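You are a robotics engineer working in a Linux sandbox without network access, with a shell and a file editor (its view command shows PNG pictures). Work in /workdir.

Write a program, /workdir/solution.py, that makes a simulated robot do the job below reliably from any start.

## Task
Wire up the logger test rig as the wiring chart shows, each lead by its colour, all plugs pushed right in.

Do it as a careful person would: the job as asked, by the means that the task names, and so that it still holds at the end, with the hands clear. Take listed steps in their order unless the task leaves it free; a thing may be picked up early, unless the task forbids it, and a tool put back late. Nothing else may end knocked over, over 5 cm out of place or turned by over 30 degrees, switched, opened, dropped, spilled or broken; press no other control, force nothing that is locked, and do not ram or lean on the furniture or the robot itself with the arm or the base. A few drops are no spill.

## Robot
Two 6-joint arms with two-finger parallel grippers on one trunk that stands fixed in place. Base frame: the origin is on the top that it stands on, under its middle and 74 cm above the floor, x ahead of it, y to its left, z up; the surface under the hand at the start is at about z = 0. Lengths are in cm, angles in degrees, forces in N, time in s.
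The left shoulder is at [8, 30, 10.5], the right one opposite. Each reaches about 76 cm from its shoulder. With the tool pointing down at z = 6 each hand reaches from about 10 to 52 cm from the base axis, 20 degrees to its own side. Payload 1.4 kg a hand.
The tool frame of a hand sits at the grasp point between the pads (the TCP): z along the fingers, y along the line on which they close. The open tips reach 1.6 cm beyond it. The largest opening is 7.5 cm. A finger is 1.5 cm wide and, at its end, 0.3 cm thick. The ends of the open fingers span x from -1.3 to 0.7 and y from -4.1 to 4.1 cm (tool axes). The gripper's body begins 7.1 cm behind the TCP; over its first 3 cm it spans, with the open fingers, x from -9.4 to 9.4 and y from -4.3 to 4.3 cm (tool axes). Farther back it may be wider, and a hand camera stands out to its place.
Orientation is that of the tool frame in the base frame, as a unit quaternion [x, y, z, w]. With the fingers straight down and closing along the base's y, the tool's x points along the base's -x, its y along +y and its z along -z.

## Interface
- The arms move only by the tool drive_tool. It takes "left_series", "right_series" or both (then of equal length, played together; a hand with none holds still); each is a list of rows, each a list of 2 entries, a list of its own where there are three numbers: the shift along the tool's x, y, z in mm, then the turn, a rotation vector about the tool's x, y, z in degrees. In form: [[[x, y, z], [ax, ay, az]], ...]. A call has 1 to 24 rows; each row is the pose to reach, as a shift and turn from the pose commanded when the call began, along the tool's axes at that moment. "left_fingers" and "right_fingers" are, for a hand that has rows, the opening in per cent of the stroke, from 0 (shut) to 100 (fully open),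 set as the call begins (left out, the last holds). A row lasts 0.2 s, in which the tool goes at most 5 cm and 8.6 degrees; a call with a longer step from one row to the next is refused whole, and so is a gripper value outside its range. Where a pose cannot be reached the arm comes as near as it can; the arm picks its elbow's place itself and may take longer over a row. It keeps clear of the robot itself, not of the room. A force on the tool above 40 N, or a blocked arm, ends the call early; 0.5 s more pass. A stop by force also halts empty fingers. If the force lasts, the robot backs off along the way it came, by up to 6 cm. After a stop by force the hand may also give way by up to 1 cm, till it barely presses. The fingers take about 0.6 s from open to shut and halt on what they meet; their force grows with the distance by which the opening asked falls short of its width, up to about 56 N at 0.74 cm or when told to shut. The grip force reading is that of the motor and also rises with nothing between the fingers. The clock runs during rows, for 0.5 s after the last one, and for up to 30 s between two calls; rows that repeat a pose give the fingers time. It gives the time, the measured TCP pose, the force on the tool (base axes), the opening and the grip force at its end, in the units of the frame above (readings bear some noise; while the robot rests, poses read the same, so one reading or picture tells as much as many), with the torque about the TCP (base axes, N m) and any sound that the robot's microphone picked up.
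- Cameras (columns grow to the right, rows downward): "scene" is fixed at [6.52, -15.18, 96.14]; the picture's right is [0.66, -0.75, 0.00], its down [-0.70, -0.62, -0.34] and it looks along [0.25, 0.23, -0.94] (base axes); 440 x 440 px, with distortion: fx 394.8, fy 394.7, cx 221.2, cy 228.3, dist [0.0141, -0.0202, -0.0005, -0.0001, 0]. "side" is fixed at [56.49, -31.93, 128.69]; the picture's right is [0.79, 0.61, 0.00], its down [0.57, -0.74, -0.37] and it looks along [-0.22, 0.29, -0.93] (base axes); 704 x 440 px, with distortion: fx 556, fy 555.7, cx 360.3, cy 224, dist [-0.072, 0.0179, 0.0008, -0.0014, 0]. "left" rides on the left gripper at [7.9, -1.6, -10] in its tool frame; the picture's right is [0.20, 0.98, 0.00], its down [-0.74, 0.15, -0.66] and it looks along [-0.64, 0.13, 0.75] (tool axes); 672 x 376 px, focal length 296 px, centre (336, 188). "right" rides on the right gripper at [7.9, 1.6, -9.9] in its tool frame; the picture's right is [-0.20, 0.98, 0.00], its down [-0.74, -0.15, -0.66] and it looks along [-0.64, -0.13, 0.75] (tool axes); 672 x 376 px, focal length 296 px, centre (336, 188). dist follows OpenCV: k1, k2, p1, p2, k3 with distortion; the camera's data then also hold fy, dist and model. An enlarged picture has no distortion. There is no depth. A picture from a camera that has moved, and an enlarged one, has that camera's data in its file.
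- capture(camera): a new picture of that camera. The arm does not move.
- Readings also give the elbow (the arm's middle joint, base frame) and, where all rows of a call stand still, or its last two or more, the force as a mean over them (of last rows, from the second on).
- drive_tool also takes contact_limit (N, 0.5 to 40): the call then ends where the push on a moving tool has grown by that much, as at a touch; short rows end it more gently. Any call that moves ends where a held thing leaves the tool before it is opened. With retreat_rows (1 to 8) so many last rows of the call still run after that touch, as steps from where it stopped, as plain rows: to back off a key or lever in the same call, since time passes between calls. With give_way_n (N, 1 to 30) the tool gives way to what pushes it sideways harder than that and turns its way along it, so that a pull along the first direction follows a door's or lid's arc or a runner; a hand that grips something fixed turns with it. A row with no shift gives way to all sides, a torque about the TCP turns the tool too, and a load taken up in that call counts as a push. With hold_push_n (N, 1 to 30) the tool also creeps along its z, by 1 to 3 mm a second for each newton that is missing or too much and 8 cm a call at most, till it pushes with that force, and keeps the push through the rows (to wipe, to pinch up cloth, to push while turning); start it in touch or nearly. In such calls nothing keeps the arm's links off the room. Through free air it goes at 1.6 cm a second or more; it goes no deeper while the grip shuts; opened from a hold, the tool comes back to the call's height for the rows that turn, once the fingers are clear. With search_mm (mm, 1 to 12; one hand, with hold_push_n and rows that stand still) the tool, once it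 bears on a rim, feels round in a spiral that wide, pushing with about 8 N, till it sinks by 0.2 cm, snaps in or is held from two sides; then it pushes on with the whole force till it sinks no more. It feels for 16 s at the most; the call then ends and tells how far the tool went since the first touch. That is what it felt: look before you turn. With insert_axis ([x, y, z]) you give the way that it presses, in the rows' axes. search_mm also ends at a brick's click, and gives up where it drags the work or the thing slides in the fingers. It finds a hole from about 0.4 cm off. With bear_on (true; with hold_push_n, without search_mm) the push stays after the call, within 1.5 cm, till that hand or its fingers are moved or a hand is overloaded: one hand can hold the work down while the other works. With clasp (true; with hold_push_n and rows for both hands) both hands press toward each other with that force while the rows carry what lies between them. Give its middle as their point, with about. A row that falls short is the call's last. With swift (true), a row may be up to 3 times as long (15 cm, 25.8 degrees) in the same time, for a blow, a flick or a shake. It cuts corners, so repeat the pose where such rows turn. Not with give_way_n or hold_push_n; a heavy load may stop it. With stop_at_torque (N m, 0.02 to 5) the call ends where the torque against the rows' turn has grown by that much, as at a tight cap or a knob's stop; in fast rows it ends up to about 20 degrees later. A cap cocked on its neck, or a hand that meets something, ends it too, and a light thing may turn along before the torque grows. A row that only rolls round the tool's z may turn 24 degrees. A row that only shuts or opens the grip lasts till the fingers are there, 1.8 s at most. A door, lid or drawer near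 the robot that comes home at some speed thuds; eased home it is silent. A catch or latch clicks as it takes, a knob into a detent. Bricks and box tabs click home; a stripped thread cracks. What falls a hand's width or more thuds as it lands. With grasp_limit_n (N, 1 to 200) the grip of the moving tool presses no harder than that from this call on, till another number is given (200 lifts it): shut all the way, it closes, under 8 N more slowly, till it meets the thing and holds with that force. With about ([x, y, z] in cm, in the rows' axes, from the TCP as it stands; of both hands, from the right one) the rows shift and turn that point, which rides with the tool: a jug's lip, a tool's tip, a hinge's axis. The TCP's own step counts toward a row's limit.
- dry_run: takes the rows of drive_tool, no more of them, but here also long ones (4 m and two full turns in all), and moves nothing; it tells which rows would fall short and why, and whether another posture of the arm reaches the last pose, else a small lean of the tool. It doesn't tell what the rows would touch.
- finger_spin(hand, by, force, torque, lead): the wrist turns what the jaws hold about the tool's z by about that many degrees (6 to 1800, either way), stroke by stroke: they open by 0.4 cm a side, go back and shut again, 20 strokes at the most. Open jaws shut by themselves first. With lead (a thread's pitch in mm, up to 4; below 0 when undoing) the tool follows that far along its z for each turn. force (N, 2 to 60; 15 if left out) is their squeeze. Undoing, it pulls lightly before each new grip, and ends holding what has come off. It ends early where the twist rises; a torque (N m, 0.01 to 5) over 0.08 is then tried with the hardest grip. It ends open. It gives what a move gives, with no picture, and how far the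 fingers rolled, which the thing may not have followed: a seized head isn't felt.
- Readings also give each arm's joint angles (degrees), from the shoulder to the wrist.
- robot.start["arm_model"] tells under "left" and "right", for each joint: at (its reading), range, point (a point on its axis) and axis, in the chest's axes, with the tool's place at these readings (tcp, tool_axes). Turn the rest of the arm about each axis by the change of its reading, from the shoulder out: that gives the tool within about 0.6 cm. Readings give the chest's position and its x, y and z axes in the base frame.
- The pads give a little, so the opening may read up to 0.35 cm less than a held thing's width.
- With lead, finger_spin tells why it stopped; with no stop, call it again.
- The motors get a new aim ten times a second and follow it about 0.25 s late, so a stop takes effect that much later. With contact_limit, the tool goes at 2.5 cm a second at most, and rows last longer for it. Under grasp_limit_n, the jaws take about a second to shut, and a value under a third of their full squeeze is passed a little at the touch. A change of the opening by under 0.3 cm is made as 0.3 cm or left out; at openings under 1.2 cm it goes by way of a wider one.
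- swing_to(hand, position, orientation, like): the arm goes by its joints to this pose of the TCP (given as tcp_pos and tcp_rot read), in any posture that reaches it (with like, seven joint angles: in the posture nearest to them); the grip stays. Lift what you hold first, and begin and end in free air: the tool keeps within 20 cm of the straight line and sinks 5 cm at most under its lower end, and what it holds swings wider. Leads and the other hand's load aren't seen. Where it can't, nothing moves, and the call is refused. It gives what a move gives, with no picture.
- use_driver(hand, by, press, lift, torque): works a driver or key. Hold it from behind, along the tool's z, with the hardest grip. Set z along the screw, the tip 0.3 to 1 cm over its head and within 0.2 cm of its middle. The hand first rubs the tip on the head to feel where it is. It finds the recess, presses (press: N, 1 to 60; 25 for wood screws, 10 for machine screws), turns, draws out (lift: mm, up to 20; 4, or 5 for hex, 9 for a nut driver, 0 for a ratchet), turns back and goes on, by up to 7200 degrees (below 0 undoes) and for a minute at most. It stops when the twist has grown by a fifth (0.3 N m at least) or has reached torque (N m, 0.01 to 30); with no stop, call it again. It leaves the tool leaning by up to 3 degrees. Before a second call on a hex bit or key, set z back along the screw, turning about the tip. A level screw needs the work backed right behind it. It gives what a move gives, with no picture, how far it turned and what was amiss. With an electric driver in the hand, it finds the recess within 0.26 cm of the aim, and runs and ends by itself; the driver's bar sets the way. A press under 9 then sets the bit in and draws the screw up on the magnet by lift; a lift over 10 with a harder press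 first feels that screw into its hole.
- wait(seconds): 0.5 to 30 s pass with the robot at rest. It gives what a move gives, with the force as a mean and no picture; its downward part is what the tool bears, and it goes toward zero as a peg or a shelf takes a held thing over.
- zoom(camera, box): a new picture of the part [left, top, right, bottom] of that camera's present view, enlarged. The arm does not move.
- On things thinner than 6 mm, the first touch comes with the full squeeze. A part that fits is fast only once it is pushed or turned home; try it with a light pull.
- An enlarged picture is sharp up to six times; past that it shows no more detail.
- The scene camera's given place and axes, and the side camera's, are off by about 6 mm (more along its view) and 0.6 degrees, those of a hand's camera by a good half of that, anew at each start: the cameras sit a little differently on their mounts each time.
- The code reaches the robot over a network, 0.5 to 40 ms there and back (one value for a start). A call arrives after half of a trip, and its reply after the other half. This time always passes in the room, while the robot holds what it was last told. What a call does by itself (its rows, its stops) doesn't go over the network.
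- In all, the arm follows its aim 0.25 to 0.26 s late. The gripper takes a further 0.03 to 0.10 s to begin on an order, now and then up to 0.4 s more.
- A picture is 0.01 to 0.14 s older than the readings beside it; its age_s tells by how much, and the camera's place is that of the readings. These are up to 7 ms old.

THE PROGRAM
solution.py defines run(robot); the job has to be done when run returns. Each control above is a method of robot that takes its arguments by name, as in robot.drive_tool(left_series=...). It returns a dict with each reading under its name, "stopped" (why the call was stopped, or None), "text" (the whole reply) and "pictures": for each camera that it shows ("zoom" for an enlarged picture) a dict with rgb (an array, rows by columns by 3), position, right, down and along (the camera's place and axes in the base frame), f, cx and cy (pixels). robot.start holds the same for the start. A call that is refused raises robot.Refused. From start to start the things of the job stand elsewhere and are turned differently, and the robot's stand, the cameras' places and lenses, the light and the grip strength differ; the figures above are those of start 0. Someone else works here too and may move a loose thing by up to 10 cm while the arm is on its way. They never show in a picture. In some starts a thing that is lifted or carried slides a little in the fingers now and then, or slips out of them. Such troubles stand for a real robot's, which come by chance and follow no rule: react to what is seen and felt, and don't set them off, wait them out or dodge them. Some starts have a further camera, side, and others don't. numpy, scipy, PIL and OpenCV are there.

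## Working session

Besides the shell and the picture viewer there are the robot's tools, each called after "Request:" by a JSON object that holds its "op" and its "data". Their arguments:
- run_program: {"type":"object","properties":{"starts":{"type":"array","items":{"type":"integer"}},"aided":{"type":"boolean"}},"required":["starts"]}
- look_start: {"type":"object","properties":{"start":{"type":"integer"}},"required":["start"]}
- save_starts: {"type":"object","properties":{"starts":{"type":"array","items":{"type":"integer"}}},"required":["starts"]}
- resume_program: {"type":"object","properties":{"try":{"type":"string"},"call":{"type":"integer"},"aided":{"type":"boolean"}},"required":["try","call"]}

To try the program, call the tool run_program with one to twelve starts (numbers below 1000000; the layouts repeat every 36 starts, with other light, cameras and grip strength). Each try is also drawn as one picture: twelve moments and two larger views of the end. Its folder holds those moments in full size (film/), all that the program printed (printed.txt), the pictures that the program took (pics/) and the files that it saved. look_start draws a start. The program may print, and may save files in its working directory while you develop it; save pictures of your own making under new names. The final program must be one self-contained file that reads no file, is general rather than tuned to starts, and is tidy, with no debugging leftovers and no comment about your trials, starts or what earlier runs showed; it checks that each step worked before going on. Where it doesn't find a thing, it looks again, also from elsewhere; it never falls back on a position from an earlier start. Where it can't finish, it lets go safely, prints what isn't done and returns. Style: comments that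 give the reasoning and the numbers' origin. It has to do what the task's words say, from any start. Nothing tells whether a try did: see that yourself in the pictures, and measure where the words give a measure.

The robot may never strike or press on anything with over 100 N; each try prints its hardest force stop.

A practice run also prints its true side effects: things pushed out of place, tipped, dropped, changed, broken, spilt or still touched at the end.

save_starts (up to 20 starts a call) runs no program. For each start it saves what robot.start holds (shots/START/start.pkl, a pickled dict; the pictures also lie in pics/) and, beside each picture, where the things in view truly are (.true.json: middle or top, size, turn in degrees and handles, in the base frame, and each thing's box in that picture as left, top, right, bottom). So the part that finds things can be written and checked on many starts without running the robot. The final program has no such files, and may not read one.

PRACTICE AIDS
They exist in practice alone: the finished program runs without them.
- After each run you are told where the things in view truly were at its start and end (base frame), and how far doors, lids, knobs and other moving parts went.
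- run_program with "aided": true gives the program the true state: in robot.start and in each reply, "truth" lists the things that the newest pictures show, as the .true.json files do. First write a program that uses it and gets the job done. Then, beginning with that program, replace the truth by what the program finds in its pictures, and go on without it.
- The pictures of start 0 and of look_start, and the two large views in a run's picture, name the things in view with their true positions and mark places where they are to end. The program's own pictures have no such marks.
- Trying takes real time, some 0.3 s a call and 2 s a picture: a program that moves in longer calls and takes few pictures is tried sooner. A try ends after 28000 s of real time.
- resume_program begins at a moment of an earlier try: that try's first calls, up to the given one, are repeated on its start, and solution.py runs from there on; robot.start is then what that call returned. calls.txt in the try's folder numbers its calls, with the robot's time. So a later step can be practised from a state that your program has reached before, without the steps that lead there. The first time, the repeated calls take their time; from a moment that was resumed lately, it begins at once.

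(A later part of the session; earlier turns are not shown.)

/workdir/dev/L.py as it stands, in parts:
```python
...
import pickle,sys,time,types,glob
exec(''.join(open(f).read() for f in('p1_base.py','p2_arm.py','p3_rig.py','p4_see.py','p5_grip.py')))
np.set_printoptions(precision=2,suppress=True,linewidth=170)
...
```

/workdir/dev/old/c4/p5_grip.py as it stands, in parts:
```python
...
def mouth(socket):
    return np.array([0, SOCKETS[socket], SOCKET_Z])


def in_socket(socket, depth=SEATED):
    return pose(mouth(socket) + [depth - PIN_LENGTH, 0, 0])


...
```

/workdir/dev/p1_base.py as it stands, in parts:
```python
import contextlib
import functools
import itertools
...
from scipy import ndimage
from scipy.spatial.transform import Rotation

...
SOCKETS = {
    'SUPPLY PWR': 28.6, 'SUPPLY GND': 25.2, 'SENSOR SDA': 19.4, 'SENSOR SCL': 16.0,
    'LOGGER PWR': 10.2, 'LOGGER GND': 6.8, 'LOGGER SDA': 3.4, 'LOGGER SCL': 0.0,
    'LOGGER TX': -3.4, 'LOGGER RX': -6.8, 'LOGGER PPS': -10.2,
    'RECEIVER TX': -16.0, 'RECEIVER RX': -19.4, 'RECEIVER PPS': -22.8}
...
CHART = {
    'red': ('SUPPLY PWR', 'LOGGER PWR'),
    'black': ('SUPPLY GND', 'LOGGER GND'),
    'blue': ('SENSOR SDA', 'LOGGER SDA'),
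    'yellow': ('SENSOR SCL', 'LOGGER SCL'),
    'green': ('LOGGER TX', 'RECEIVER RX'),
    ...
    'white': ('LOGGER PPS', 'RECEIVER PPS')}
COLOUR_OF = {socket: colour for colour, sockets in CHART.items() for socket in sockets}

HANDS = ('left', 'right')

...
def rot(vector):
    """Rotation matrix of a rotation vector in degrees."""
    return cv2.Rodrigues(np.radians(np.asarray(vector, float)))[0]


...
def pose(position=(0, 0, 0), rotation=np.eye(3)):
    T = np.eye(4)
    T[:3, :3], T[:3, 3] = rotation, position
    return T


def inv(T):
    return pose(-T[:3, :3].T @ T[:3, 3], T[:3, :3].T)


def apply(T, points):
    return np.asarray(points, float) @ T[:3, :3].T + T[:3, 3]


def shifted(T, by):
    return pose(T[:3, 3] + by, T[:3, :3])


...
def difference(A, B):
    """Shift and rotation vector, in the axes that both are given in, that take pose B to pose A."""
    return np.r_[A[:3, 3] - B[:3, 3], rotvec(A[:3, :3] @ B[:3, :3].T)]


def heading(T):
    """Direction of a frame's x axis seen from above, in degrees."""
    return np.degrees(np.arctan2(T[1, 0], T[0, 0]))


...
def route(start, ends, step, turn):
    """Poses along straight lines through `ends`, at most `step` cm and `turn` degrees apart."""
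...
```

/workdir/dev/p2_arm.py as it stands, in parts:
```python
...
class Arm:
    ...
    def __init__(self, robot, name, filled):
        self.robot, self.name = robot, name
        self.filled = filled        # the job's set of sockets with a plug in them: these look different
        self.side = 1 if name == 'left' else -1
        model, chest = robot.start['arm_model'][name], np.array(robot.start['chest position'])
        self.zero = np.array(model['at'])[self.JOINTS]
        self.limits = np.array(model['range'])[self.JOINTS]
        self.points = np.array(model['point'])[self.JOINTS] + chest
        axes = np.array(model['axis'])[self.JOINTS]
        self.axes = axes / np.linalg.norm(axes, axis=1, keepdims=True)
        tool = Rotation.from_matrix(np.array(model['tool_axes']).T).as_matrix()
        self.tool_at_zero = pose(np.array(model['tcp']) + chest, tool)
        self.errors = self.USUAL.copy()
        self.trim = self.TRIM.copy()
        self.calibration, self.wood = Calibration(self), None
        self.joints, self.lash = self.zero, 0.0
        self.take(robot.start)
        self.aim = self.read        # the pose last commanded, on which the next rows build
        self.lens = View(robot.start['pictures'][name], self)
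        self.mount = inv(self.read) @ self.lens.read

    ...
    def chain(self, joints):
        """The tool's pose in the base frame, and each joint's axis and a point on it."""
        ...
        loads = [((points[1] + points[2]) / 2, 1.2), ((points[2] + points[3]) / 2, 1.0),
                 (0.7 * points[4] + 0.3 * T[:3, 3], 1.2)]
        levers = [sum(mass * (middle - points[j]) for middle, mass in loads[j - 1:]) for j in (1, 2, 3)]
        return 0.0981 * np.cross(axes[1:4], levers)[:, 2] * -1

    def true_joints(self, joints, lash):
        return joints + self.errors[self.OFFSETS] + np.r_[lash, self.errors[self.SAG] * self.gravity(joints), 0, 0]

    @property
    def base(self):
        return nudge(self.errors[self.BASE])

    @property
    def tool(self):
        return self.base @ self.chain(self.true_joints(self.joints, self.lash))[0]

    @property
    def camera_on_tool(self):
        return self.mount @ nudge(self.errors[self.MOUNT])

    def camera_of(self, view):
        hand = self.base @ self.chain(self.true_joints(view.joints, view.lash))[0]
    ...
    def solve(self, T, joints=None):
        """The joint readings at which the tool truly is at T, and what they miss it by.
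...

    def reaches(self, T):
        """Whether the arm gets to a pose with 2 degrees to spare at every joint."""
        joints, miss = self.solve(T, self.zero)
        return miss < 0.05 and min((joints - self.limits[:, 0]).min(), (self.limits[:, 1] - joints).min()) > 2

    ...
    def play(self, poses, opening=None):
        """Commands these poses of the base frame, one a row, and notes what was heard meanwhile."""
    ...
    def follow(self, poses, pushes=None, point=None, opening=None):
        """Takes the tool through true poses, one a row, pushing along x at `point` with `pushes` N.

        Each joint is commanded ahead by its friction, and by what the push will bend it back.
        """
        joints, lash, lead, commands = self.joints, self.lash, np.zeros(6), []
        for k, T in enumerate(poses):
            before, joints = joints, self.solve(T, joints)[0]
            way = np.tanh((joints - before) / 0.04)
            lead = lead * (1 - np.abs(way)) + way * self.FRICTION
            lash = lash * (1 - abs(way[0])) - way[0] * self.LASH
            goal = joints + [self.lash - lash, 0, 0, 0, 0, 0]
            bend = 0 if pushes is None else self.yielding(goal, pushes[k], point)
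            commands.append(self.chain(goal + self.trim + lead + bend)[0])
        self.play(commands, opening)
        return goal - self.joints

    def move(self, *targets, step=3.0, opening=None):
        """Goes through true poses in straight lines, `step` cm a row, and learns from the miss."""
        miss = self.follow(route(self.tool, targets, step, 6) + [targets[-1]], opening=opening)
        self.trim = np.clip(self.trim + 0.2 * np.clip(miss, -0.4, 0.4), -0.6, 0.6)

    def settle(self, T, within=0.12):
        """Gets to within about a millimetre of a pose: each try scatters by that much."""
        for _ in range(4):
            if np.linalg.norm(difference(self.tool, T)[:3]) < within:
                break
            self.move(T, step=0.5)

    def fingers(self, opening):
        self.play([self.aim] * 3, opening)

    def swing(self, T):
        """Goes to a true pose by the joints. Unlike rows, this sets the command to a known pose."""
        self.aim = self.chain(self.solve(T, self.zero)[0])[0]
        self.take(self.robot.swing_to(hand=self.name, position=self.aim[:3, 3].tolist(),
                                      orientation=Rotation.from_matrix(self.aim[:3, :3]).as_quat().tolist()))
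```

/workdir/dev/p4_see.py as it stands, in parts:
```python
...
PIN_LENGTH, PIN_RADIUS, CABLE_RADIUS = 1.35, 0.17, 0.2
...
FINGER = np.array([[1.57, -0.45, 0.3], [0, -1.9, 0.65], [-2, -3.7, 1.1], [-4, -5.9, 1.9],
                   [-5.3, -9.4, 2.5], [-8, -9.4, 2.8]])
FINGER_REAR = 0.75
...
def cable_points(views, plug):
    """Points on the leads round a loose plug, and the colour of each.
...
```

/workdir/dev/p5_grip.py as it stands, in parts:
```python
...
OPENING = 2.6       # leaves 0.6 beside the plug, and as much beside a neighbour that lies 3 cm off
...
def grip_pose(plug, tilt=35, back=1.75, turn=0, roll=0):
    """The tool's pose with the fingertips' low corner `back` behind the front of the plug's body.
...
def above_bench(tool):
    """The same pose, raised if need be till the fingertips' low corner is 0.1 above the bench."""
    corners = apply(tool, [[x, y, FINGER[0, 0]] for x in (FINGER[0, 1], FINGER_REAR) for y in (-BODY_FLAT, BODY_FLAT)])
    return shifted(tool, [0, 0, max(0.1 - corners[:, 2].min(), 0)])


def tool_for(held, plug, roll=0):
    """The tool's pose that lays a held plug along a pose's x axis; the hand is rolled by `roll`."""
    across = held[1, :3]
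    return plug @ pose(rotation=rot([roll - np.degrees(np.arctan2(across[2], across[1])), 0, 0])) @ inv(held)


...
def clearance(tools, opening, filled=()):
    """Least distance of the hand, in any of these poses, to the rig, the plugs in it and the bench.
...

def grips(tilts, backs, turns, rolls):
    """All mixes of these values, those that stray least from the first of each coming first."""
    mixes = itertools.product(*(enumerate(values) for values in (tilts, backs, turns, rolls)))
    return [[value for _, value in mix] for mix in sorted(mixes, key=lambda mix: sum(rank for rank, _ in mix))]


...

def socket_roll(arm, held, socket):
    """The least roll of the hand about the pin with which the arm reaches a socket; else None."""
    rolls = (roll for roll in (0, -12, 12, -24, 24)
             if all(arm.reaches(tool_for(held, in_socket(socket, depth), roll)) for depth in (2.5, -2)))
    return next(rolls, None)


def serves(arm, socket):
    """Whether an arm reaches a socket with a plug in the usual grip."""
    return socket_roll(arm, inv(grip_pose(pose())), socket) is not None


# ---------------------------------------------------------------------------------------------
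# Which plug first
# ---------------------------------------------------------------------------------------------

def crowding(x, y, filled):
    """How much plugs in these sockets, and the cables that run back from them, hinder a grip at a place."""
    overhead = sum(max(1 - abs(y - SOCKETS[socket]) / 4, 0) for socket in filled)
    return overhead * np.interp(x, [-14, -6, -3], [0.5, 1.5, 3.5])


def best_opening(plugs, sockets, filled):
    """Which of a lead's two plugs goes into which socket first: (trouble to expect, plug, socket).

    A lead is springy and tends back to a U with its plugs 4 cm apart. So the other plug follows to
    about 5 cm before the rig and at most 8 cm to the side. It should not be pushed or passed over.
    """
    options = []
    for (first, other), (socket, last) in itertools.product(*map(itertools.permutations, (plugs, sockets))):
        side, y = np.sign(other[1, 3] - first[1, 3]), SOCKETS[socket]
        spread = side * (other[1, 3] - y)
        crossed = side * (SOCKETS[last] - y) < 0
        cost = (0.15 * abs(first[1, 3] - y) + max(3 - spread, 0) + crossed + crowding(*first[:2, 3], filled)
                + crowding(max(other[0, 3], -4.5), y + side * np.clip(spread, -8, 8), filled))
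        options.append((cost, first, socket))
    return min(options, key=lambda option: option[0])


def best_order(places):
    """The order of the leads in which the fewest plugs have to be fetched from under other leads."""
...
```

View /workdir/dev/v/a.png

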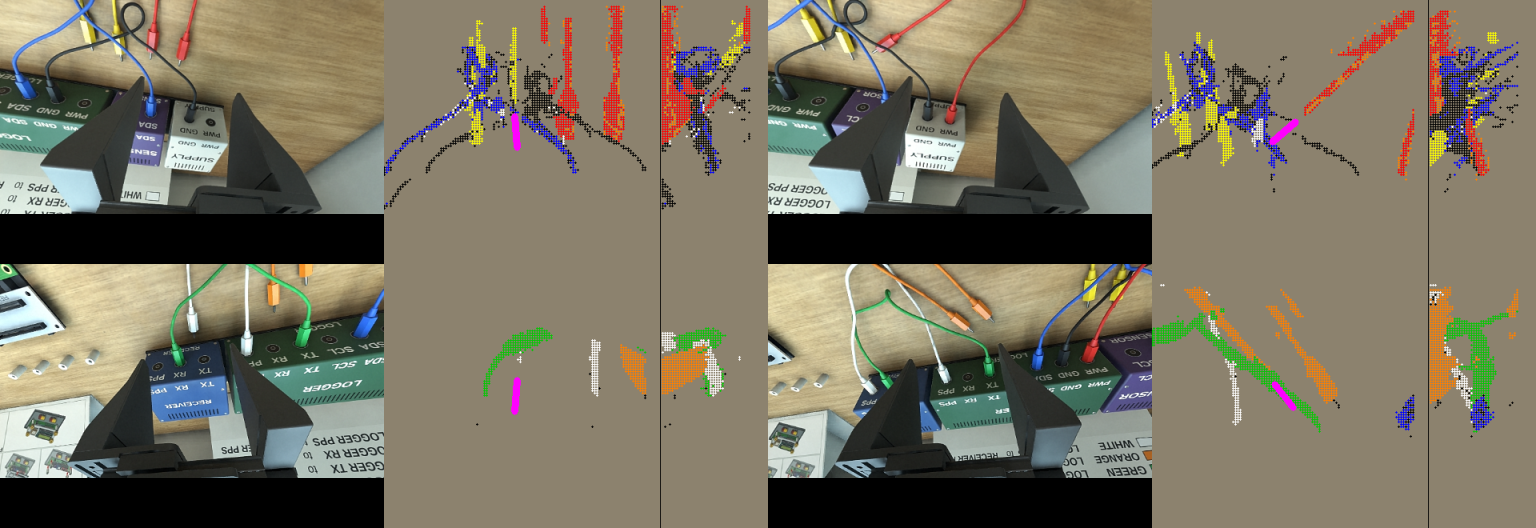

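```bash
cd /workdir/dev; python3 - <<'E'
s=open('p1_base.py').read()
s=s.replace("import contextlib\n","import collections\nimport contextlib\n").replace("from scipy.spatial.transform","from scipy.spatial import KDTree\nfrom scipy.spatial.transform")
s=s.replace('''COLOUR_OF = {socket: colour for colour, sockets in CHART.items() for socket in sockets}
''','''COLOUR_OF = {socket: colour for colour, sockets in CHART.items() for socket in sockets}
OTHER_END = {one: other for sockets in CHART.values() for one, other in (sockets, sockets[::-1])}
''')
open('p1_base.py','w').write(s)

s=open('p2_arm.py').read()
s=s.replace('''    def reaches(self, T):
        """Whether the arm gets to a pose with 2 degrees to spare at every joint."""
        joints, miss = self.solve(T, self.zero)
''','''    def kept_out(self, T):
        """The pose, moved outward if it has the hand's camera within 9 cm of the arm's own foot.

        The robot stops it at 7.5 cm, by its readings.
        """
        away = apply(inv(self.base) @ T, self.mount[:3, 3]) - self.points[0] * [1, 1, 0]
        needed, radius = np.sqrt(max(9 ** 2 - max(away[2] - 11, 0) ** 2, 0)), np.hypot(*away[:2])
        return shifted(T, self.base[:3, :2] @ away[:2] * (needed / radius - 1)) if needed > radius else T

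    def reaches(self, T):
        """Whether the arm gets to a pose with 2 degrees to spare at every joint."""
        if self.kept_out(T) is not T:
            return False
        joints, miss = self.solve(T, self.zero)
''')
i,j=s.index('    def move(self'),s.index('    def fingers(')
s=s[:i]+'''    def move(self, *targets, step=3.0, opening=None):
        """Goes through true poses in straight lines, `step` cm a row. Gives how far it ends from the last (cm)."""
        poses = [self.kept_out(T) for T in route(self.goal, targets, step, 6) + [targets[-1]]]
        miss = self.follow(poses, opening=opening)
        lag = np.linalg.norm(difference(self.tool, poses[-1])[:3])
        if lag < 0.5:       # nothing holds the hand back, so the miss tells of the droop
            self.trim = np.clip(self.trim + 0.2 * np.clip(miss, -0.4, 0.4), -0.6, 0.6)
        return lag

    def settle(self, T, within=0.12, beyond=(0, 0, 0)):
        """Gets to within about a millimetre of a pose: each try scatters by that much.

        Where a cable holds the hand off, it is commanded beyond the pose. Gives that extra shift.
        """
        for _ in range(5):
            self.move(shifted(T, beyond), step=0.5)
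            miss = difference(T, self.tool)[:3]
            if np.linalg.norm(miss) < within:
                break
            if np.linalg.norm(miss) > 0.3:
                beyond = np.clip(beyond + 0.8 * miss, -1.5, 1.5)
        return beyond

'''+s[j:]
s=s.replace('''        self.aim = self.read        # the pose last commanded, on which the next rows build
''','''        self.aim = self.read        # the pose last commanded, on which the next rows build
        self.meant = self.joints    # the joint readings that were meant by it
''')
s=s.replace('''                self.aim = self.read
                raise Trouble''','''                self.aim, self.meant = self.read, self.joints
                raise Trouble''')
s=s.replace('''        self.play(commands, opening)
        return goal - self.joints
''','''        self.meant = joints
        self.play(commands, opening)
        return goal - self.joints
''')
s=s.replace('''        self.aim = self.chain(self.solve(T, self.zero)[0])[0]
''','''        self.meant = self.solve(T, self.zero)[0]
        self.aim = self.chain(self.meant)[0]
''')
s=s.replace('''    @property
    def camera_on_tool(self):''','''    @property
    def goal(self):
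        return self.base @ self.chain(self.true_joints(self.meant, self.lash))[0]

    @property
    def camera_on_tool(self):''')
open('p2_arm.py','w').write(s)

s=open('p5_grip.py').read()
i=s.index('def grips(')
s=s[:i]+'''def socket_roll(arm, held, socket):
    """The least roll of the hand about the pin with which the arm reaches a socket; else None."""
    rolls = (roll for roll in (0, -12, 12, -24, 24)
             if all(arm.reaches(tool_for(held, in_socket(socket, depth), roll)) for depth in (2.5, -2)))
    return next(rolls, None)


def serves(arm, socket):
    """Whether an arm reaches a socket with a plug in the usual grip."""
    return socket_roll(arm, inv(grip_pose(pose())), socket) is not None


class Grip(collections.namedtuple('Grip', 'kind cost tilt back turn roll opening')):
    def on(self, plug):
        return above_bench(grip_pose(plug, self.tilt, self.back, self.turn, self.roll))


def grips(kind, cost, tilts, backs, turns, rolls):
    """All mixes of these values; each comes with its drawback, in cm of pushing a cable aside.

    A turned hand has to open wider. Between close neighbours it opens less, and has to aim better.
    """
    turns, rolls = ({side * angle: drawback for angle, drawback in angles.items() for side in (1, -1)}
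                    for angles in (turns, rolls))
    mixes = itertools.product(*(choices.items() for choices in (tilts, backs, turns, rolls, {OPENING: 0, 2.05: 0.15})))
    return [Grip(kind, cost + sum(drawbacks), tilt, back, turn, roll, opening + 2 * abs(np.sin(np.radians(turn))))
            for (tilt, back, turn, roll, opening), drawbacks in (zip(*mix) for mix in mixes)]


# With the first kind a plug can go straight into its socket. The others only serve to move it to a
# better place: by its body from other sides, or by its cable where it lies under other things.
GRIPS = (grips('plugging', 0, {35: 0, 42: 0.1}, {1.8: 0, 2.1: 0.1}, {0: 0, 15: 0.25}, {0: 0, 8: 0.1, 16: 0.3})
         + grips('body', 1.5, {20: 0, 35: 0, 0: 0.1}, {1.2: 0, 2.2: 0}, {0: 0, 20: 0.1, 180: 0.2}, {0: 0, 14: 0.1, 28: 0.3})
         + grips('cable', 1.6, {20: 0, 35: 0, 0: 0.1}, {4.8: 0, 6: 0.2}, {0: 0, 22: 0.1, 45: 0.3, 180: 0.2}, {0: 0, 14: 0.1}))


class Clutter:
    """The leads round a loose plug, and how much they are in the hand's way.

    They are stiff, and cling to the fingers, so one that is brushed may be dragged down onto the plug.
    """

    def __init__(self, views, plug, colour, filled):
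        points, colours = cable_points(views, plug)
        back, aside, up = (apply(inv(pose(plug[:3, 3], rot([0, 0, heading(plug)]))), points) * [-1, 1, 1]).T
        own = (colours == colour) & (back > 0) & (np.abs(aside) < 0.2 + 0.2 * back) & (up < 1.2)
        # Close to the rig the views tell nothing, but there the leads run straight out of their plugs.
        stubs = [mouth(socket) - [back, 0, 0] for socket in filled for back in np.arange(3.4, 5, 0.1)]
        self.points = np.vstack([points[~own], *stubs, np.full((4, 3), 99.0)])
        self.weights = np.interp(self.points[:, 2], [0.5, 2, 4], [4, 2, 1])     # low down nothing gives way
        self.tree, self.filled = KDTree(self.points), filled

    def intrusion(self, tool, opening):
        """How deep the leads reach into the fingers and the gap between them; three stray points do not count."""
        x, y, z = apply(inv(tool), self.points).T
        depth, front, thickness = FINGER[::-1].T
        inside = np.min([opening / 2 + np.interp(z, depth, thickness) - np.abs(y),
                         x - np.interp(z, depth, front), FINGER_REAR - x, depth[-1] - z], axis=0)
        return max(np.partition((inside + CABLE_RADIUS) * self.weights, -4)[-4], 0)

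    def nearness(self, points):
        """By how much the nearest lead comes within 1.2 cm of some points."""
        return max(1.2 - self.tree.query(points, [4])[0].min(), 0)

    def way_out(self, arm, tool, opening, leading, backs=(0,)):
        """The two ends of the straight way up from a pose that brushes least; None if there is none.

        `leading` are the points, in the tool's frame, that must not catch a lead. The way may begin
        some cm back. It rises 7.5 cm, which takes the fingertips over all leads.
        """
        ahead = np.cross(tool[:3, 1], [0, 0, 1])
        across, options = np.cross([0, 0, 1], ahead), []
        for back, lean, aside in itertools.product(backs, (0.6, 0, 1.1), (0, 0.45, -0.45)):
            way = [shifted(tool, (aside * across - lean * ahead + [0, 0, 1]) * up - back * ahead) for up in np.linspace(0, 7.5, 11)]
            cost = (0.5 * max(self.intrusion(T, opening) for T in way[:8:2]) + 0.05 * (back + abs(lean - 0.6) + abs(aside))
                    + 2 * self.nearness(np.vstack([apply(T, leading) for T in way[1:]])))
            options.append((cost, way))
        for cost, way in sorted(options, key=lambda option: option[0]):
            if clearance(way, opening, self.filled) > 0.1 and arm.reaches(way[0]) and arm.reaches(way[-1]):
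                note('way', float(cost), way[0][:3, 3] - tool[:3, 3], (way[-1][:3, 3] - way[0][:3, 3]) / 7.5)
                return way[0], way[-1]
        return None


# ---------------------------------------------------------------------------------------------
# Which plug next
# ---------------------------------------------------------------------------------------------

# How a lead runs back from a socket, as (x, share of the way toward its other end): in an arch, or
# in a tight loop if its plugs have changed sides. Both were traced in pictures.
ARCH = np.array([(0, 0), (-5.5, 0.01), (-8, 0.09), (-11, 0.26), (-14, 0.4), (-15.3, 0.5)])
LOOP = np.array([(0, 0), (-5, 0.02), (-6.5, 0.16), (-8, 0.38), (-9, 0.56), (-11, 0.62), (-12.5, 0.5)])

Site = collections.namedtuple('Site', 'colour x y yaw')         # a loose plug
Leg = collections.namedtuple('Leg', 'socket end looped')        # half a lead; its other end is at y = end


@functools.lru_cache(100000)
def hindrance(site, leg):
    """How much a leg is in the way of the fingers, which take up 3.3 cm to either side at its height."""
    shape, y = LOOP if leg.looped else ARCH, SOCKETS[leg.socket]
    corners = shape[:, 0] + 1j * (y + shape[:, 1] * (leg.end - y))
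    line = np.interp(np.linspace(0, len(shape) - 1, 40), np.arange(len(shape)), corners)
    fingers = site.x + 1j * site.y - np.exp(1j * np.radians(site.yaw)) * np.array([0, 1.5, 3, 4.5])
    return max(3.3 - np.abs(fingers[:, None] - line).min(), 0) ** 2 / 2


def outcomes(sites, legs):
    """Each plug that could go in next, as (trouble to expect, its site, its socket, the sites and legs after it)."""
    filled = {leg.socket for leg in legs}
    for site in sites:
        partners = [other for other in sites if other.colour == site.colour and other != site]
        for socket in set(CHART[site.colour]) - filled:
            y, other_y = SOCKETS[socket], SOCKETS[OTHER_END[socket]]
            cost, left = sum(hindrance(site, leg) for leg in legs), sites - {site, *partners}
            if partners:
                # The other plug stays and turns outward till the two are 17 cm apart; then it is dragged.
                # It should not be pushed or passed over, and few leads should hang half wired at a time.
                _, x, end, _ = partners[0]
                side = np.sign(end - site.y)
                spread = side * (end - y)
                cost += 0.3 * max(spread - 17, 0) + max(2.5 - spread, 0) + 0.4 * sum(OTHER_END[s] not in filled for s in filled)
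                end, yaw = y + side * np.clip(spread, -17, 17), side * np.clip(4 * (spread - 4) - 3 * (site.x + 4), 0, 70)
                yield cost, site, socket, (left | {Site(site.colour, x + 1, end, yaw)}, legs | {Leg(socket, end, False)})
            else:
                looped = (site.y - other_y) * (y - other_y) < 0
                others = {leg for leg in legs if leg.socket != OTHER_END[socket]}
                wired = {Leg(socket, other_y, looped), Leg(OTHER_END[socket], y, looped)}
                yield cost + 1.5 * looped, site, socket, (left, frozenset(others | wired))


def next_move(sites, legs):
    """For each lead the best plug and socket to go on with: [(site, socket)], the best lead first.

    Leads that are in cover loose plugs, so the order matters. A beam search plays the rest through.
    """
    def outlook(item):
        (sites, legs), cost = item
        return cost + sum(hindrance(site, leg) for site in sites for leg in legs)

    totals = []
    for cost, site, socket, state in outcomes(frozenset(sites), frozenset(legs)):
        beam = {state: cost}
        for _ in range(len(sites) - 1):
            grown = {}
            for state, paid in beam.items():
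                for cost, _, _, after in outcomes(*state):
                    grown[after] = min(paid + cost, grown.get(after, np.inf))
            beam = dict(sorted(grown.items(), key=outlook)[:12])
        totals.append((min(beam.values()), site, socket))
    return [(site, socket) for _, site, socket in sorted(totals)]
'''
open('p5_grip.py','w').write(s)
E
cat > t_ord.py <<'E'
from L import *
def note(*a,**k): pass
P0={'red': [[-8.0, 22.0], [-8.0, 18.0]], 'black': [[-4.0, 6.0], [-4.0, 2.0]], 'blue': [[-5.0, 28.0], [-5.0, 32.0]], 'yellow': [[-7.0, 14.0], [-8.0, 11.0]], 'green': [[-6.0, -22.0], [-7.0, -26.0]], 'orange': [[-8.0, -3.0], [-7.0, -7.0]], 'white': [[-5.0, -12.0], [-7.0, -16.0]]}
P17={'red': [[-10.0, 25.0], [-10.0, 22.0]], 'black': [[-9.0, 6.0], [-9.0, 9.0]], 'blue': [[7.0, 38.0], [7.0, 34.0]], 'yellow': [[-5.0, 17.0], [-5.0, 13.0]], 'green': [[-8.0, -20.0], [-6.0, -24.0]], 'orange': [[-5.0, -4.0], [-5.0, -0.0]], 'white': [[-5.0, -13.0], [-6.0, -9.0]]}
for P in (P0,P17):
    st=frozenset(Site(c,x,y,0) for c,v in P.items() for x,y in v),frozenset(); tot=0
    while st[0]:
        t=time.time(); site,so=next_move(*st)[0]
        c,_,_,st=[o for o in outcomes(*st) if o[1]==site and o[2]==so][0]; tot+=c
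        print('%s%.0f>%.0f(%.1f,t%.0f)'%(site.colour[:3],site.y,SOCKETS[so],c,time.time()-t),end=' ')
    print(tot)
print(len(GRIPS))
E
python3 t_ord.py
```

```text
yel11>0(0.0,t1) yel14>16(0.0,t1) bla6>25(1.9,t0) bla8>7(0.0,t0) gre-22>-19(0.0,t0) whi-16>-23(0.4,t0) whi-12>-10(0.0,t0) ora-7>-16(0.4,t0) ora-3>-7(0.0,t0) gre-26>-3(1.5,t0) red18>10(3.0,t0) blu28>19(0.5,t0) blu32>3(1.5,t0) red22>29(1.4,t0) 10.57048223843204
ora-4>-7(0.0,t1) gre-20>-3(1.5,t1) gre-20>-19(0.0,t0) whi-13>-23(0.6,t0) whi-9>-10(0.5,t0) ora0>-16(1.5,t0) bla6>7(0.3,t0) yel13>0(0.4,t0) yel17>16(0.0,t0) red22>10(0.4,t0) red25>29(0.0,t0) bla9>25(4.6,t0) blu34>19(0.5,t0) blu36>3(1.5,t0) 11.821297915847317
672
```

```bash
cd /workdir/dev && wc -l p*.py rec.py && cat p1_base.py p2_arm.py
```

```text
  169 p1_base.py
  240 p2_arm.py
  195 p3_rig.py
  408 p4_see.py
  217 p5_grip.py
  450 p6_job.py
   37 rec.py
 1716 total
import collections
import contextlib
import functools
import itertools

import cv2
import numpy as np
from scipy import ndimage
from scipy.spatial import KDTree
from scipy.spatial.transform import Rotation

# ---------------------------------------------------------------------------------------------
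# The things of the job. Lengths are in cm; the sizes were measured in hand-camera pictures.
# ---------------------------------------------------------------------------------------------

# All places are given in the rig's frame: x into the sockets, y to the left along their row, z up
# from the bench, with the origin under the logger's middle socket.
# Sockets are 3.4 apart within a unit and 5.8 across units.
SOCKETS = {
    'SUPPLY PWR': 28.6, 'SUPPLY GND': 25.2, 'SENSOR SDA': 19.4, 'SENSOR SCL': 16.0,
    'LOGGER PWR': 10.2, 'LOGGER GND': 6.8, 'LOGGER SDA': 3.4, 'LOGGER SCL': 0.0,
    'LOGGER TX': -3.4, 'LOGGER RX': -6.8, 'LOGGER PPS': -10.2,
    'RECEIVER TX': -16.0, 'RECEIVER RX': -19.4, 'RECEIVER PPS': -22.8}
SOCKET_Z = 4.6
RIG_BOX = np.array([[-0.05, -25.3, 0], [10, 31.1, 8.3]])      # the four units; their base plate is 0.5 wider
SCREWS_Y = (21.3, 14.1, 12.1, -12.1, -14.1, -24.7)   # lower corners of the three dark fronts
SCREW_Z = 1.4
LANDMARKS = np.array([[0, y, SOCKET_Z] for y in SOCKETS.values()] + [[-0.025, y, SCREW_Z] for y in SCREWS_Y])

# The wiring chart that stands behind the rig, line by line.
CHART = {
    'red': ('SUPPLY PWR', 'LOGGER PWR'),
    'black': ('SUPPLY GND', 'LOGGER GND'),
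    'blue': ('SENSOR SDA', 'LOGGER SDA'),
    'yellow': ('SENSOR SCL', 'LOGGER SCL'),
    'green': ('LOGGER TX', 'RECEIVER RX'),
    'orange': ('LOGGER RX', 'RECEIVER TX'),
    'white': ('LOGGER PPS', 'RECEIVER PPS')}
COLOUR_OF = {socket: colour for colour, sockets in CHART.items() for socket in sockets}
OTHER_END = {one: other for sockets in CHART.values() for one, other in (sockets, sockets[::-1])}

HANDS = ('left', 'right')


class Trouble(Exception):
    """A step did not work out. The job then tidies up, looks again and tries anew."""


# ---------------------------------------------------------------------------------------------
# Geometry. Poses are 4 x 4 matrices.
# ---------------------------------------------------------------------------------------------

def rot(vector):
    """Rotation matrix of a rotation vector in degrees."""
    return cv2.Rodrigues(np.radians(np.asarray(vector, float)))[0]


def rotvec(matrix):
    return Rotation.from_matrix(matrix).as_rotvec(degrees=True)


def pose(position=(0, 0, 0), rotation=np.eye(3)):
    T = np.eye(4)
    T[:3, :3], T[:3, 3] = rotation, position
    return T


def inv(T):
    return pose(-T[:3, :3].T @ T[:3, 3], T[:3, :3].T)


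def apply(T, points):
    return np.asarray(points, float) @ T[:3, :3].T + T[:3, 3]


def shifted(T, by):
    return pose(T[:3, 3] + by, T[:3, :3])


def nudge(values):
    """The pose of a shift (cm) and a rotation vector (degrees)."""
    return pose(values[:3], rot(values[3:]))


def difference(A, B):
    """Shift and rotation vector, in the axes that both are given in, that take pose B to pose A."""
    return np.r_[A[:3, 3] - B[:3, 3], rotvec(A[:3, :3] @ B[:3, :3].T)]


def heading(T):
    """Direction of a frame's x axis seen from above, in degrees."""
    return np.degrees(np.arctan2(T[1, 0], T[0, 0]))


def wrap(angle):
    return (angle + 180) % 360 - 180


def route(start, ends, step, turn):
    """Poses along straight lines through `ends`, at most `step` cm and `turn` degrees apart."""
    path = [start]
    for end in ends:
        start, way = path[-1], difference(end, path[-1])
        count = int(max(np.linalg.norm(way[:3]) / step, np.linalg.norm(way[3:]) / turn)) + 1
        path += [pose(start[:3, 3] + way[:3] * k / count, rot(way[3:] * k / count) @ start[:3, :3])
                 for k in range(1, count + 1)]
    return path[1:]


def tool_axes(yaw, tilt):
    """Fingers down, closing across the heading `yaw`, their tips leaning ahead by `tilt`."""
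    return rot([0, 0, yaw]) @ rot([0, -tilt, 0]) @ np.diag([-1.0, 1.0, -1.0])


class View:
    """One hand-camera picture, with the arm's state and the best estimate of where it was taken."""

    def __init__(self, picture, arm):
        self.rgb = np.ascontiguousarray(picture['rgb'])
        self.arm, self.joints, self.opening, self.filled = arm, arm.joints, arm.opening, set(arm.filled)
        self.f = picture['f']
        # The given centre counts from the picture's corner, arrays count from its first pixel's middle.
        self.centre = np.array([picture['cx'], picture['cy']]) - 0.5
        axes = np.stack([picture['right'], picture['down'], picture['along']], axis=1)
        self.read = pose(picture['position'], Rotation.from_matrix(axes).as_matrix())
        self.lash = arm.lash
        self.T = arm.camera_of(self)

    def shares(self):
        return paint_shares(self.rgb, self.arm.wood)

    def tones(self):
        """The square root evens out the edges of dark and of bright things."""
        return cv2.GaussianBlur(np.sqrt(self.rgb.astype(np.float32)), (0, 0), 0.8)

    def blind(self):
        return blind(self)

    def project(self, points, T=None):
        local = apply(inv(self.T if T is None else T), points)
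        return local[..., :2] / np.maximum(local[..., 2:], 0.5) * self.f + self.centre

    def rays(self, pixels):
        pixels = np.asarray(pixels, float)
        return np.concatenate([(pixels - self.centre) / self.f, np.ones_like(pixels[..., :1])], -1) @ self.T[:3, :3].T

    def slopes(self, points):
        """How the points' pixels move per cm that the points move: an array of 2 x 3 matrices."""
        local = apply(inv(self.T), points)
        J = np.zeros((len(local), 2, 3))
        J[:, 0, 0] = J[:, 1, 1] = 1
        J[:, :, 2] = -local[:, :2] / local[:, 2:]
        return (J * (self.f / local[:, 2])[:, None, None]) @ self.T[:3, :3].T

    def inside(self, pixels, margin=0):
        size = np.array(self.rgb.shape[1::-1])
        return ((pixels >= margin) & (pixels <= size - 1 - margin)).all(axis=-1)

    def flatten(self, image, origin, across, down, size):
        """The picture as it would look printed on the plane origin + column * across + row * down."""
        K = np.array([[self.f, 0, self.centre[0]], [0, self.f, self.centre[1]], [0, 0, 1]])
        H = K @ self.T[:3, :3].T @ np.stack([across, down, origin - self.T[:3, 3]], axis=1)
        flat = cv2.warpPerspective(image, H, size, flags=cv2.INTER_LINEAR | cv2.WARP_INVERSE_MAP)
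        columns, rows = np.meshgrid(np.arange(size[0]), np.arange(size[1]))
        flat[H[2, 0] * columns + H[2, 1] * rows + H[2, 2] < 1] = 0      # behind the camera
        return flat


# ---------------------------------------------------------------------------------------------
# The arms
# ---------------------------------------------------------------------------------------------

class Arm:
    """Kinematics and motion of one arm, in true poses rather than in those that the motors read.

    `errors` holds what lies between the two, and is fitted to pictures by Calibration.
    """
    JOINTS = [0, 1, 3, 4, 5, 6]     # the readings list seven joints, of which the third is fixed
    BASE, OFFSETS, SAG, MOUNT = slice(0, 6), slice(6, 12), slice(12, 15), slice(15, 21)
    # BASE: the robot's place (cm) and turn (degrees) in the rig's frame. OFFSETS: of each joint
    # (degrees). SAG: of the three lifting joints (degrees per N m). MOUNT: the camera's shift and
    # turn on the hand. The spreads follow the robot's data sheet.
    USUAL = np.r_[-45, np.zeros(11), 0.04, 0.07, 0.25, np.zeros(6)]
    SPREAD = np.r_[50, 50, 0.6, 1.0, 1.0, 20, 0.1, 1.0, 1.0, 2.0, 2.0, 2.0, 0.02, 0.03, 0.1,
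                   0.25, 0.25, 0.4, 0.35, 0.35, 0.35]
    # Measured on the arm: free play of the first joint to either side (degrees), how far each joint
    # trails its command through friction (degrees), and the joints' stiffness (N m per radian).
    LASH = 0.16
    FRICTION = np.array([0.2, 0.42, 0.4, 0.35, 0.3, 0.25])
    STIFFNESS = np.array([80, 80, 80, 10, 10, 10])
    TRIM = np.array([0, -0.1, -0.15, 0, 0, 0])      # first guess of what offsets the droop (degrees)

    def __init__(self, robot, name, filled):
        self.robot, self.name = robot, name
        self.filled = filled        # the job's set of sockets with a plug in them: these look different
        self.side = 1 if name == 'left' else -1
        model, chest = robot.start['arm_model'][name], np.array(robot.start['chest position'])
        self.zero = np.array(model['at'])[self.JOINTS]
        self.limits = np.array(model['range'])[self.JOINTS]
        self.points = np.array(model['point'])[self.JOINTS] + chest
        axes = np.array(model['axis'])[self.JOINTS]
        self.axes = axes / np.linalg.norm(axes, axis=1, keepdims=True)
        tool = Rotation.from_matrix(np.array(model['tool_axes']).T).as_matrix()
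        self.tool_at_zero = pose(np.array(model['tcp']) + chest, tool)
        self.errors = self.USUAL.copy()
        self.trim = self.TRIM.copy()
        self.calibration, self.wood = Calibration(self), None
        self.joints, self.lash = self.zero, 0.0
        self.take(robot.start)
        self.aim = self.read        # the pose last commanded, on which the next rows build
        self.meant = self.joints    # the joint readings that were meant by it
        self.lens = View(robot.start['pictures'][name], self)
        self.mount = inv(self.read) @ self.lens.read

    def take(self, reply):
        name, before = self.name, self.joints
        self.reply = reply
        self.opening = reply[name + '_width']
        # The joints are given to 0.1 degrees only; the tool's pose, given to 0.01 cm, sharpens them.
        read = pose(reply[name + '_tcp_pos'], Rotation.from_quat(reply[name + '_tcp_rot']).as_matrix())
        joints = np.array(reply[name + '_joint angles'])[self.JOINTS]
        now, J = self.jacobian(joints)
        weights = 1 / np.repeat([0.012, 0.06], 3)
        J, miss = weights[:, None] * J, weights * difference(read, now)
        self.joints = joints + np.linalg.solve(J.T @ J + np.eye(6) / 0.04 ** 2, J.T @ miss)
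        self.read = self.chain(self.joints)[0]
        self.lash = float(np.clip(self.lash + before[0] - self.joints[0], -self.LASH, self.LASH))

    # -- kinematics

    def chain(self, joints):
        """The tool's pose in the base frame, and each joint's axis and a point on it."""
        T, axes, points = np.eye(4), [], []
        for axis, point, angle in zip(self.axes, self.points, joints - self.zero):
            axes.append(T[:3, :3] @ axis)
            points.append(T[:3, :3] @ point + T[:3, 3])
            R = rot(axis * angle)
            T = T @ pose(point - R @ point, R)
        return T @ self.tool_at_zero, np.array(axes), np.array(points)

    def jacobian(self, joints):
        """The tool's pose, and its shift (cm) and turn (degrees) per degree of each joint."""
        T, axes, points = self.chain(joints)
        return T, np.hstack([np.radians(np.cross(axes, T[:3, 3] - points)), axes]).T

    def gravity(self, joints):
        """Torque of the arm's own weight on the three lifting joints (N m).

        The masses (kg) of upper arm, forearm and hand are rough: the sag per N m is fitted.
        """
        T, axes, points = self.chain(joints)
        loads = [((points[1] + points[2]) / 2, 1.2), ((points[2] + points[3]) / 2, 1.0),
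                 (0.7 * points[4] + 0.3 * T[:3, 3], 1.2)]
        levers = [sum(mass * (middle - points[j]) for middle, mass in loads[j - 1:]) for j in (1, 2, 3)]
        return 0.0981 * np.cross(axes[1:4], levers)[:, 2] * -1

    def true_joints(self, joints, lash):
        return joints + self.errors[self.OFFSETS] + np.r_[lash, self.errors[self.SAG] * self.gravity(joints), 0, 0]

    @property
    def base(self):
        return nudge(self.errors[self.BASE])

    @property
    def tool(self):
        return self.base @ self.chain(self.true_joints(self.joints, self.lash))[0]

    @property
    def goal(self):
        return self.base @ self.chain(self.true_joints(self.meant, self.lash))[0]

    @property
    def camera_on_tool(self):
        return self.mount @ nudge(self.errors[self.MOUNT])

    def camera_of(self, view):
        hand = self.base @ self.chain(self.true_joints(view.joints, view.lash))[0]
        return hand @ inv(self.chain(view.joints)[0]) @ view.read @ nudge(self.errors[self.MOUNT])

    def solve(self, T, joints=None):
        """The joint readings at which the tool truly is at T, and what they miss it by.

        The miss is in cm, with 3 degrees counting as 1 cm.
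        """
        joints = self.joints if joints is None else joints
        goal, weights = inv(self.base) @ T, np.repeat([1, 1 / 3], 3)
        for _ in range(50):
            now, J = self.jacobian(self.true_joints(joints, self.lash))
            J, miss = weights[:, None] * J, weights * difference(goal, now)
            step = np.linalg.solve(J.T @ J + 1e-4 * np.eye(6), J.T @ miss)
            joints, before = np.clip(joints + step * 25 / max(25, np.abs(step).max()), *self.limits.T), joints
            if np.abs(joints - before).max() < 0.003:
                break
        return joints, np.linalg.norm(miss)

    def kept_out(self, T):
        """The pose, moved outward if it has the hand's camera within 9 cm of the arm's own foot.

        The robot stops it at 7.5 cm, by its readings.
        """
        away = apply(inv(self.base) @ T, self.mount[:3, 3]) - self.points[0] * [1, 1, 0]
        needed, radius = np.sqrt(max(9 ** 2 - max(away[2] - 11, 0) ** 2, 0)), np.hypot(*away[:2])
        return shifted(T, self.base[:3, :2] @ away[:2] * (needed / radius - 1)) if needed > radius else T

    def reaches(self, T):
        """Whether the arm gets to a pose with 2 degrees to spare at every joint."""
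        if self.kept_out(T) is not T:
            return False
        joints, miss = self.solve(T, self.zero)
        return miss < 0.05 and min((joints - self.limits[:, 0]).min(), (self.limits[:, 1] - joints).min()) > 2

    def leaning(self, position, yaw=0, tilt=4):
        """The most upright pose at this place, from `tilt` on, that the arm reaches; else None."""
        poses = (pose(position, tool_axes(yaw, t)) for t in range(tilt, 50, 4))
        return next(filter(self.reaches, poses), None)

    def yielding(self, joints, push, point):
        """How far the joints give when the hand pushes with `push` N along x at a point."""
        T, J = self.jacobian(joints)
        force = self.base[0, :3] * push
        moment = np.cross(apply(inv(self.base), point) - T[:3, 3], force)
        return np.degrees((np.degrees(J[:3].T @ force) + J[3:].T @ moment) / 100 / self.STIFFNESS)

    # -- senses and motion

    def look(self, within=1.0):
        """A whole picture. The landmarks in it refine the arm's errors and tell the first joint's play."""
        view = View(self.robot.capture(camera=self.name)['pictures'][self.name], self)
        if self.calibration.add(view, within):
            self.lash = float(np.clip(self.lash + view.play[0], -2 * self.LASH, 2 * self.LASH))
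        return view

    def zoom(self, point, width):
        """An enlarged picture that is `width` cm wide at the point."""
        camera = self.tool @ self.camera_on_tool
        size = np.array(self.lens.rgb.shape[1::-1])
        half = size / 2 * np.clip(width * self.lens.f / np.linalg.norm(point - camera[:3, 3]) / size[0], 1 / 6, 1)
        middle = np.clip(self.lens.project(point, camera), half, size - half)
        box = [int(v) for v in np.r_[middle - half, middle + half]]
        return View(self.robot.zoom(camera=self.name, box=box)['pictures']['zoom'], self)

    def play(self, poses, opening=None):
        """Commands these poses of the base frame, one a row, and notes what was heard meanwhile."""
        options = {} if opening is None else {self.name + '_fingers': float(opening / 7.5 * 100)}
        poses, self.heard = route(self.aim, poses, 4.8, 8.3), ''      # a row's limits: 5 cm, 8.6 degrees
        for first in range(0, len(poses), 24):      # 24 rows fit in a call
            part = poses[first:first + 24]
            local = [inv(self.aim) @ T for T in part]
            rows = [[(10 * T[:3, 3]).tolist(), rotvec(T[:3, :3]).tolist()] for T in local]
            self.take(self.robot.drive_tool(**{self.name + '_series': rows}, **options))
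            self.heard += str(self.reply.get('heard', ''))
            if self.reply['stopped'] or 'out of reach' in self.reply['text']:
                self.aim, self.meant = self.read, self.joints
                raise Trouble(self.reply['stopped'] or 'a pose was out of reach')
            self.aim = part[-1]

    def follow(self, poses, pushes=None, point=None, opening=None):
        """Takes the tool through true poses, one a row, pushing along x at `point` with `pushes` N.

        Each joint is commanded ahead by its friction, and by what the push will bend it back.
        """
        joints, lash, lead, commands = self.joints, self.lash, np.zeros(6), []
        for k, T in enumerate(poses):
            before, joints = joints, self.solve(T, joints)[0]
            way = np.tanh((joints - before) / 0.04)
            lead = lead * (1 - np.abs(way)) + way * self.FRICTION
            lash = lash * (1 - abs(way[0])) - way[0] * self.LASH
            goal = joints + [self.lash - lash, 0, 0, 0, 0, 0]
            bend = 0 if pushes is None else self.yielding(goal, pushes[k], point)
            commands.append(self.chain(goal + self.trim + lead + bend)[0])
        self.meant = joints
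        self.play(commands, opening)
        return goal - self.joints

    def move(self, *targets, step=3.0, opening=None):
        """Goes through true poses in straight lines, `step` cm a row. Gives how far it ends from the last (cm)."""
        poses = [self.kept_out(T) for T in route(self.goal, targets, step, 6) + [targets[-1]]]
        miss = self.follow(poses, opening=opening)
        lag = np.linalg.norm(difference(self.tool, poses[-1])[:3])
        if lag < 0.5:       # nothing holds the hand back, so the miss tells of the droop
            self.trim = np.clip(self.trim + 0.2 * np.clip(miss, -0.4, 0.4), -0.6, 0.6)
        return lag

    def settle(self, T, within=0.12, beyond=(0, 0, 0)):
        """Gets to within about a millimetre of a pose: each try scatters by that much.

        Where a cable holds the hand off, it is commanded beyond the pose. Gives that extra shift.
        """
        for _ in range(5):
            self.move(shifted(T, beyond), step=0.5)
            miss = difference(T, self.tool)[:3]
            if np.linalg.norm(miss) < within:
                break
            if np.linalg.norm(miss) > 0.3:
                beyond = np.clip(beyond + 0.8 * miss, -1.5, 1.5)
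        return beyond

    def fingers(self, opening):
        self.play([self.aim] * 3, opening)

    def swing(self, T):
        """Goes to a true pose by the joints. Unlike rows, this sets the command to a known pose."""
        self.meant = self.solve(T, self.zero)[0]
        self.aim = self.chain(self.meant)[0]
        self.take(self.robot.swing_to(hand=self.name, position=self.aim[:3, 3].tolist(),
                                      orientation=Rotation.from_matrix(self.aim[:3, :3]).as_quat().tolist()))
```

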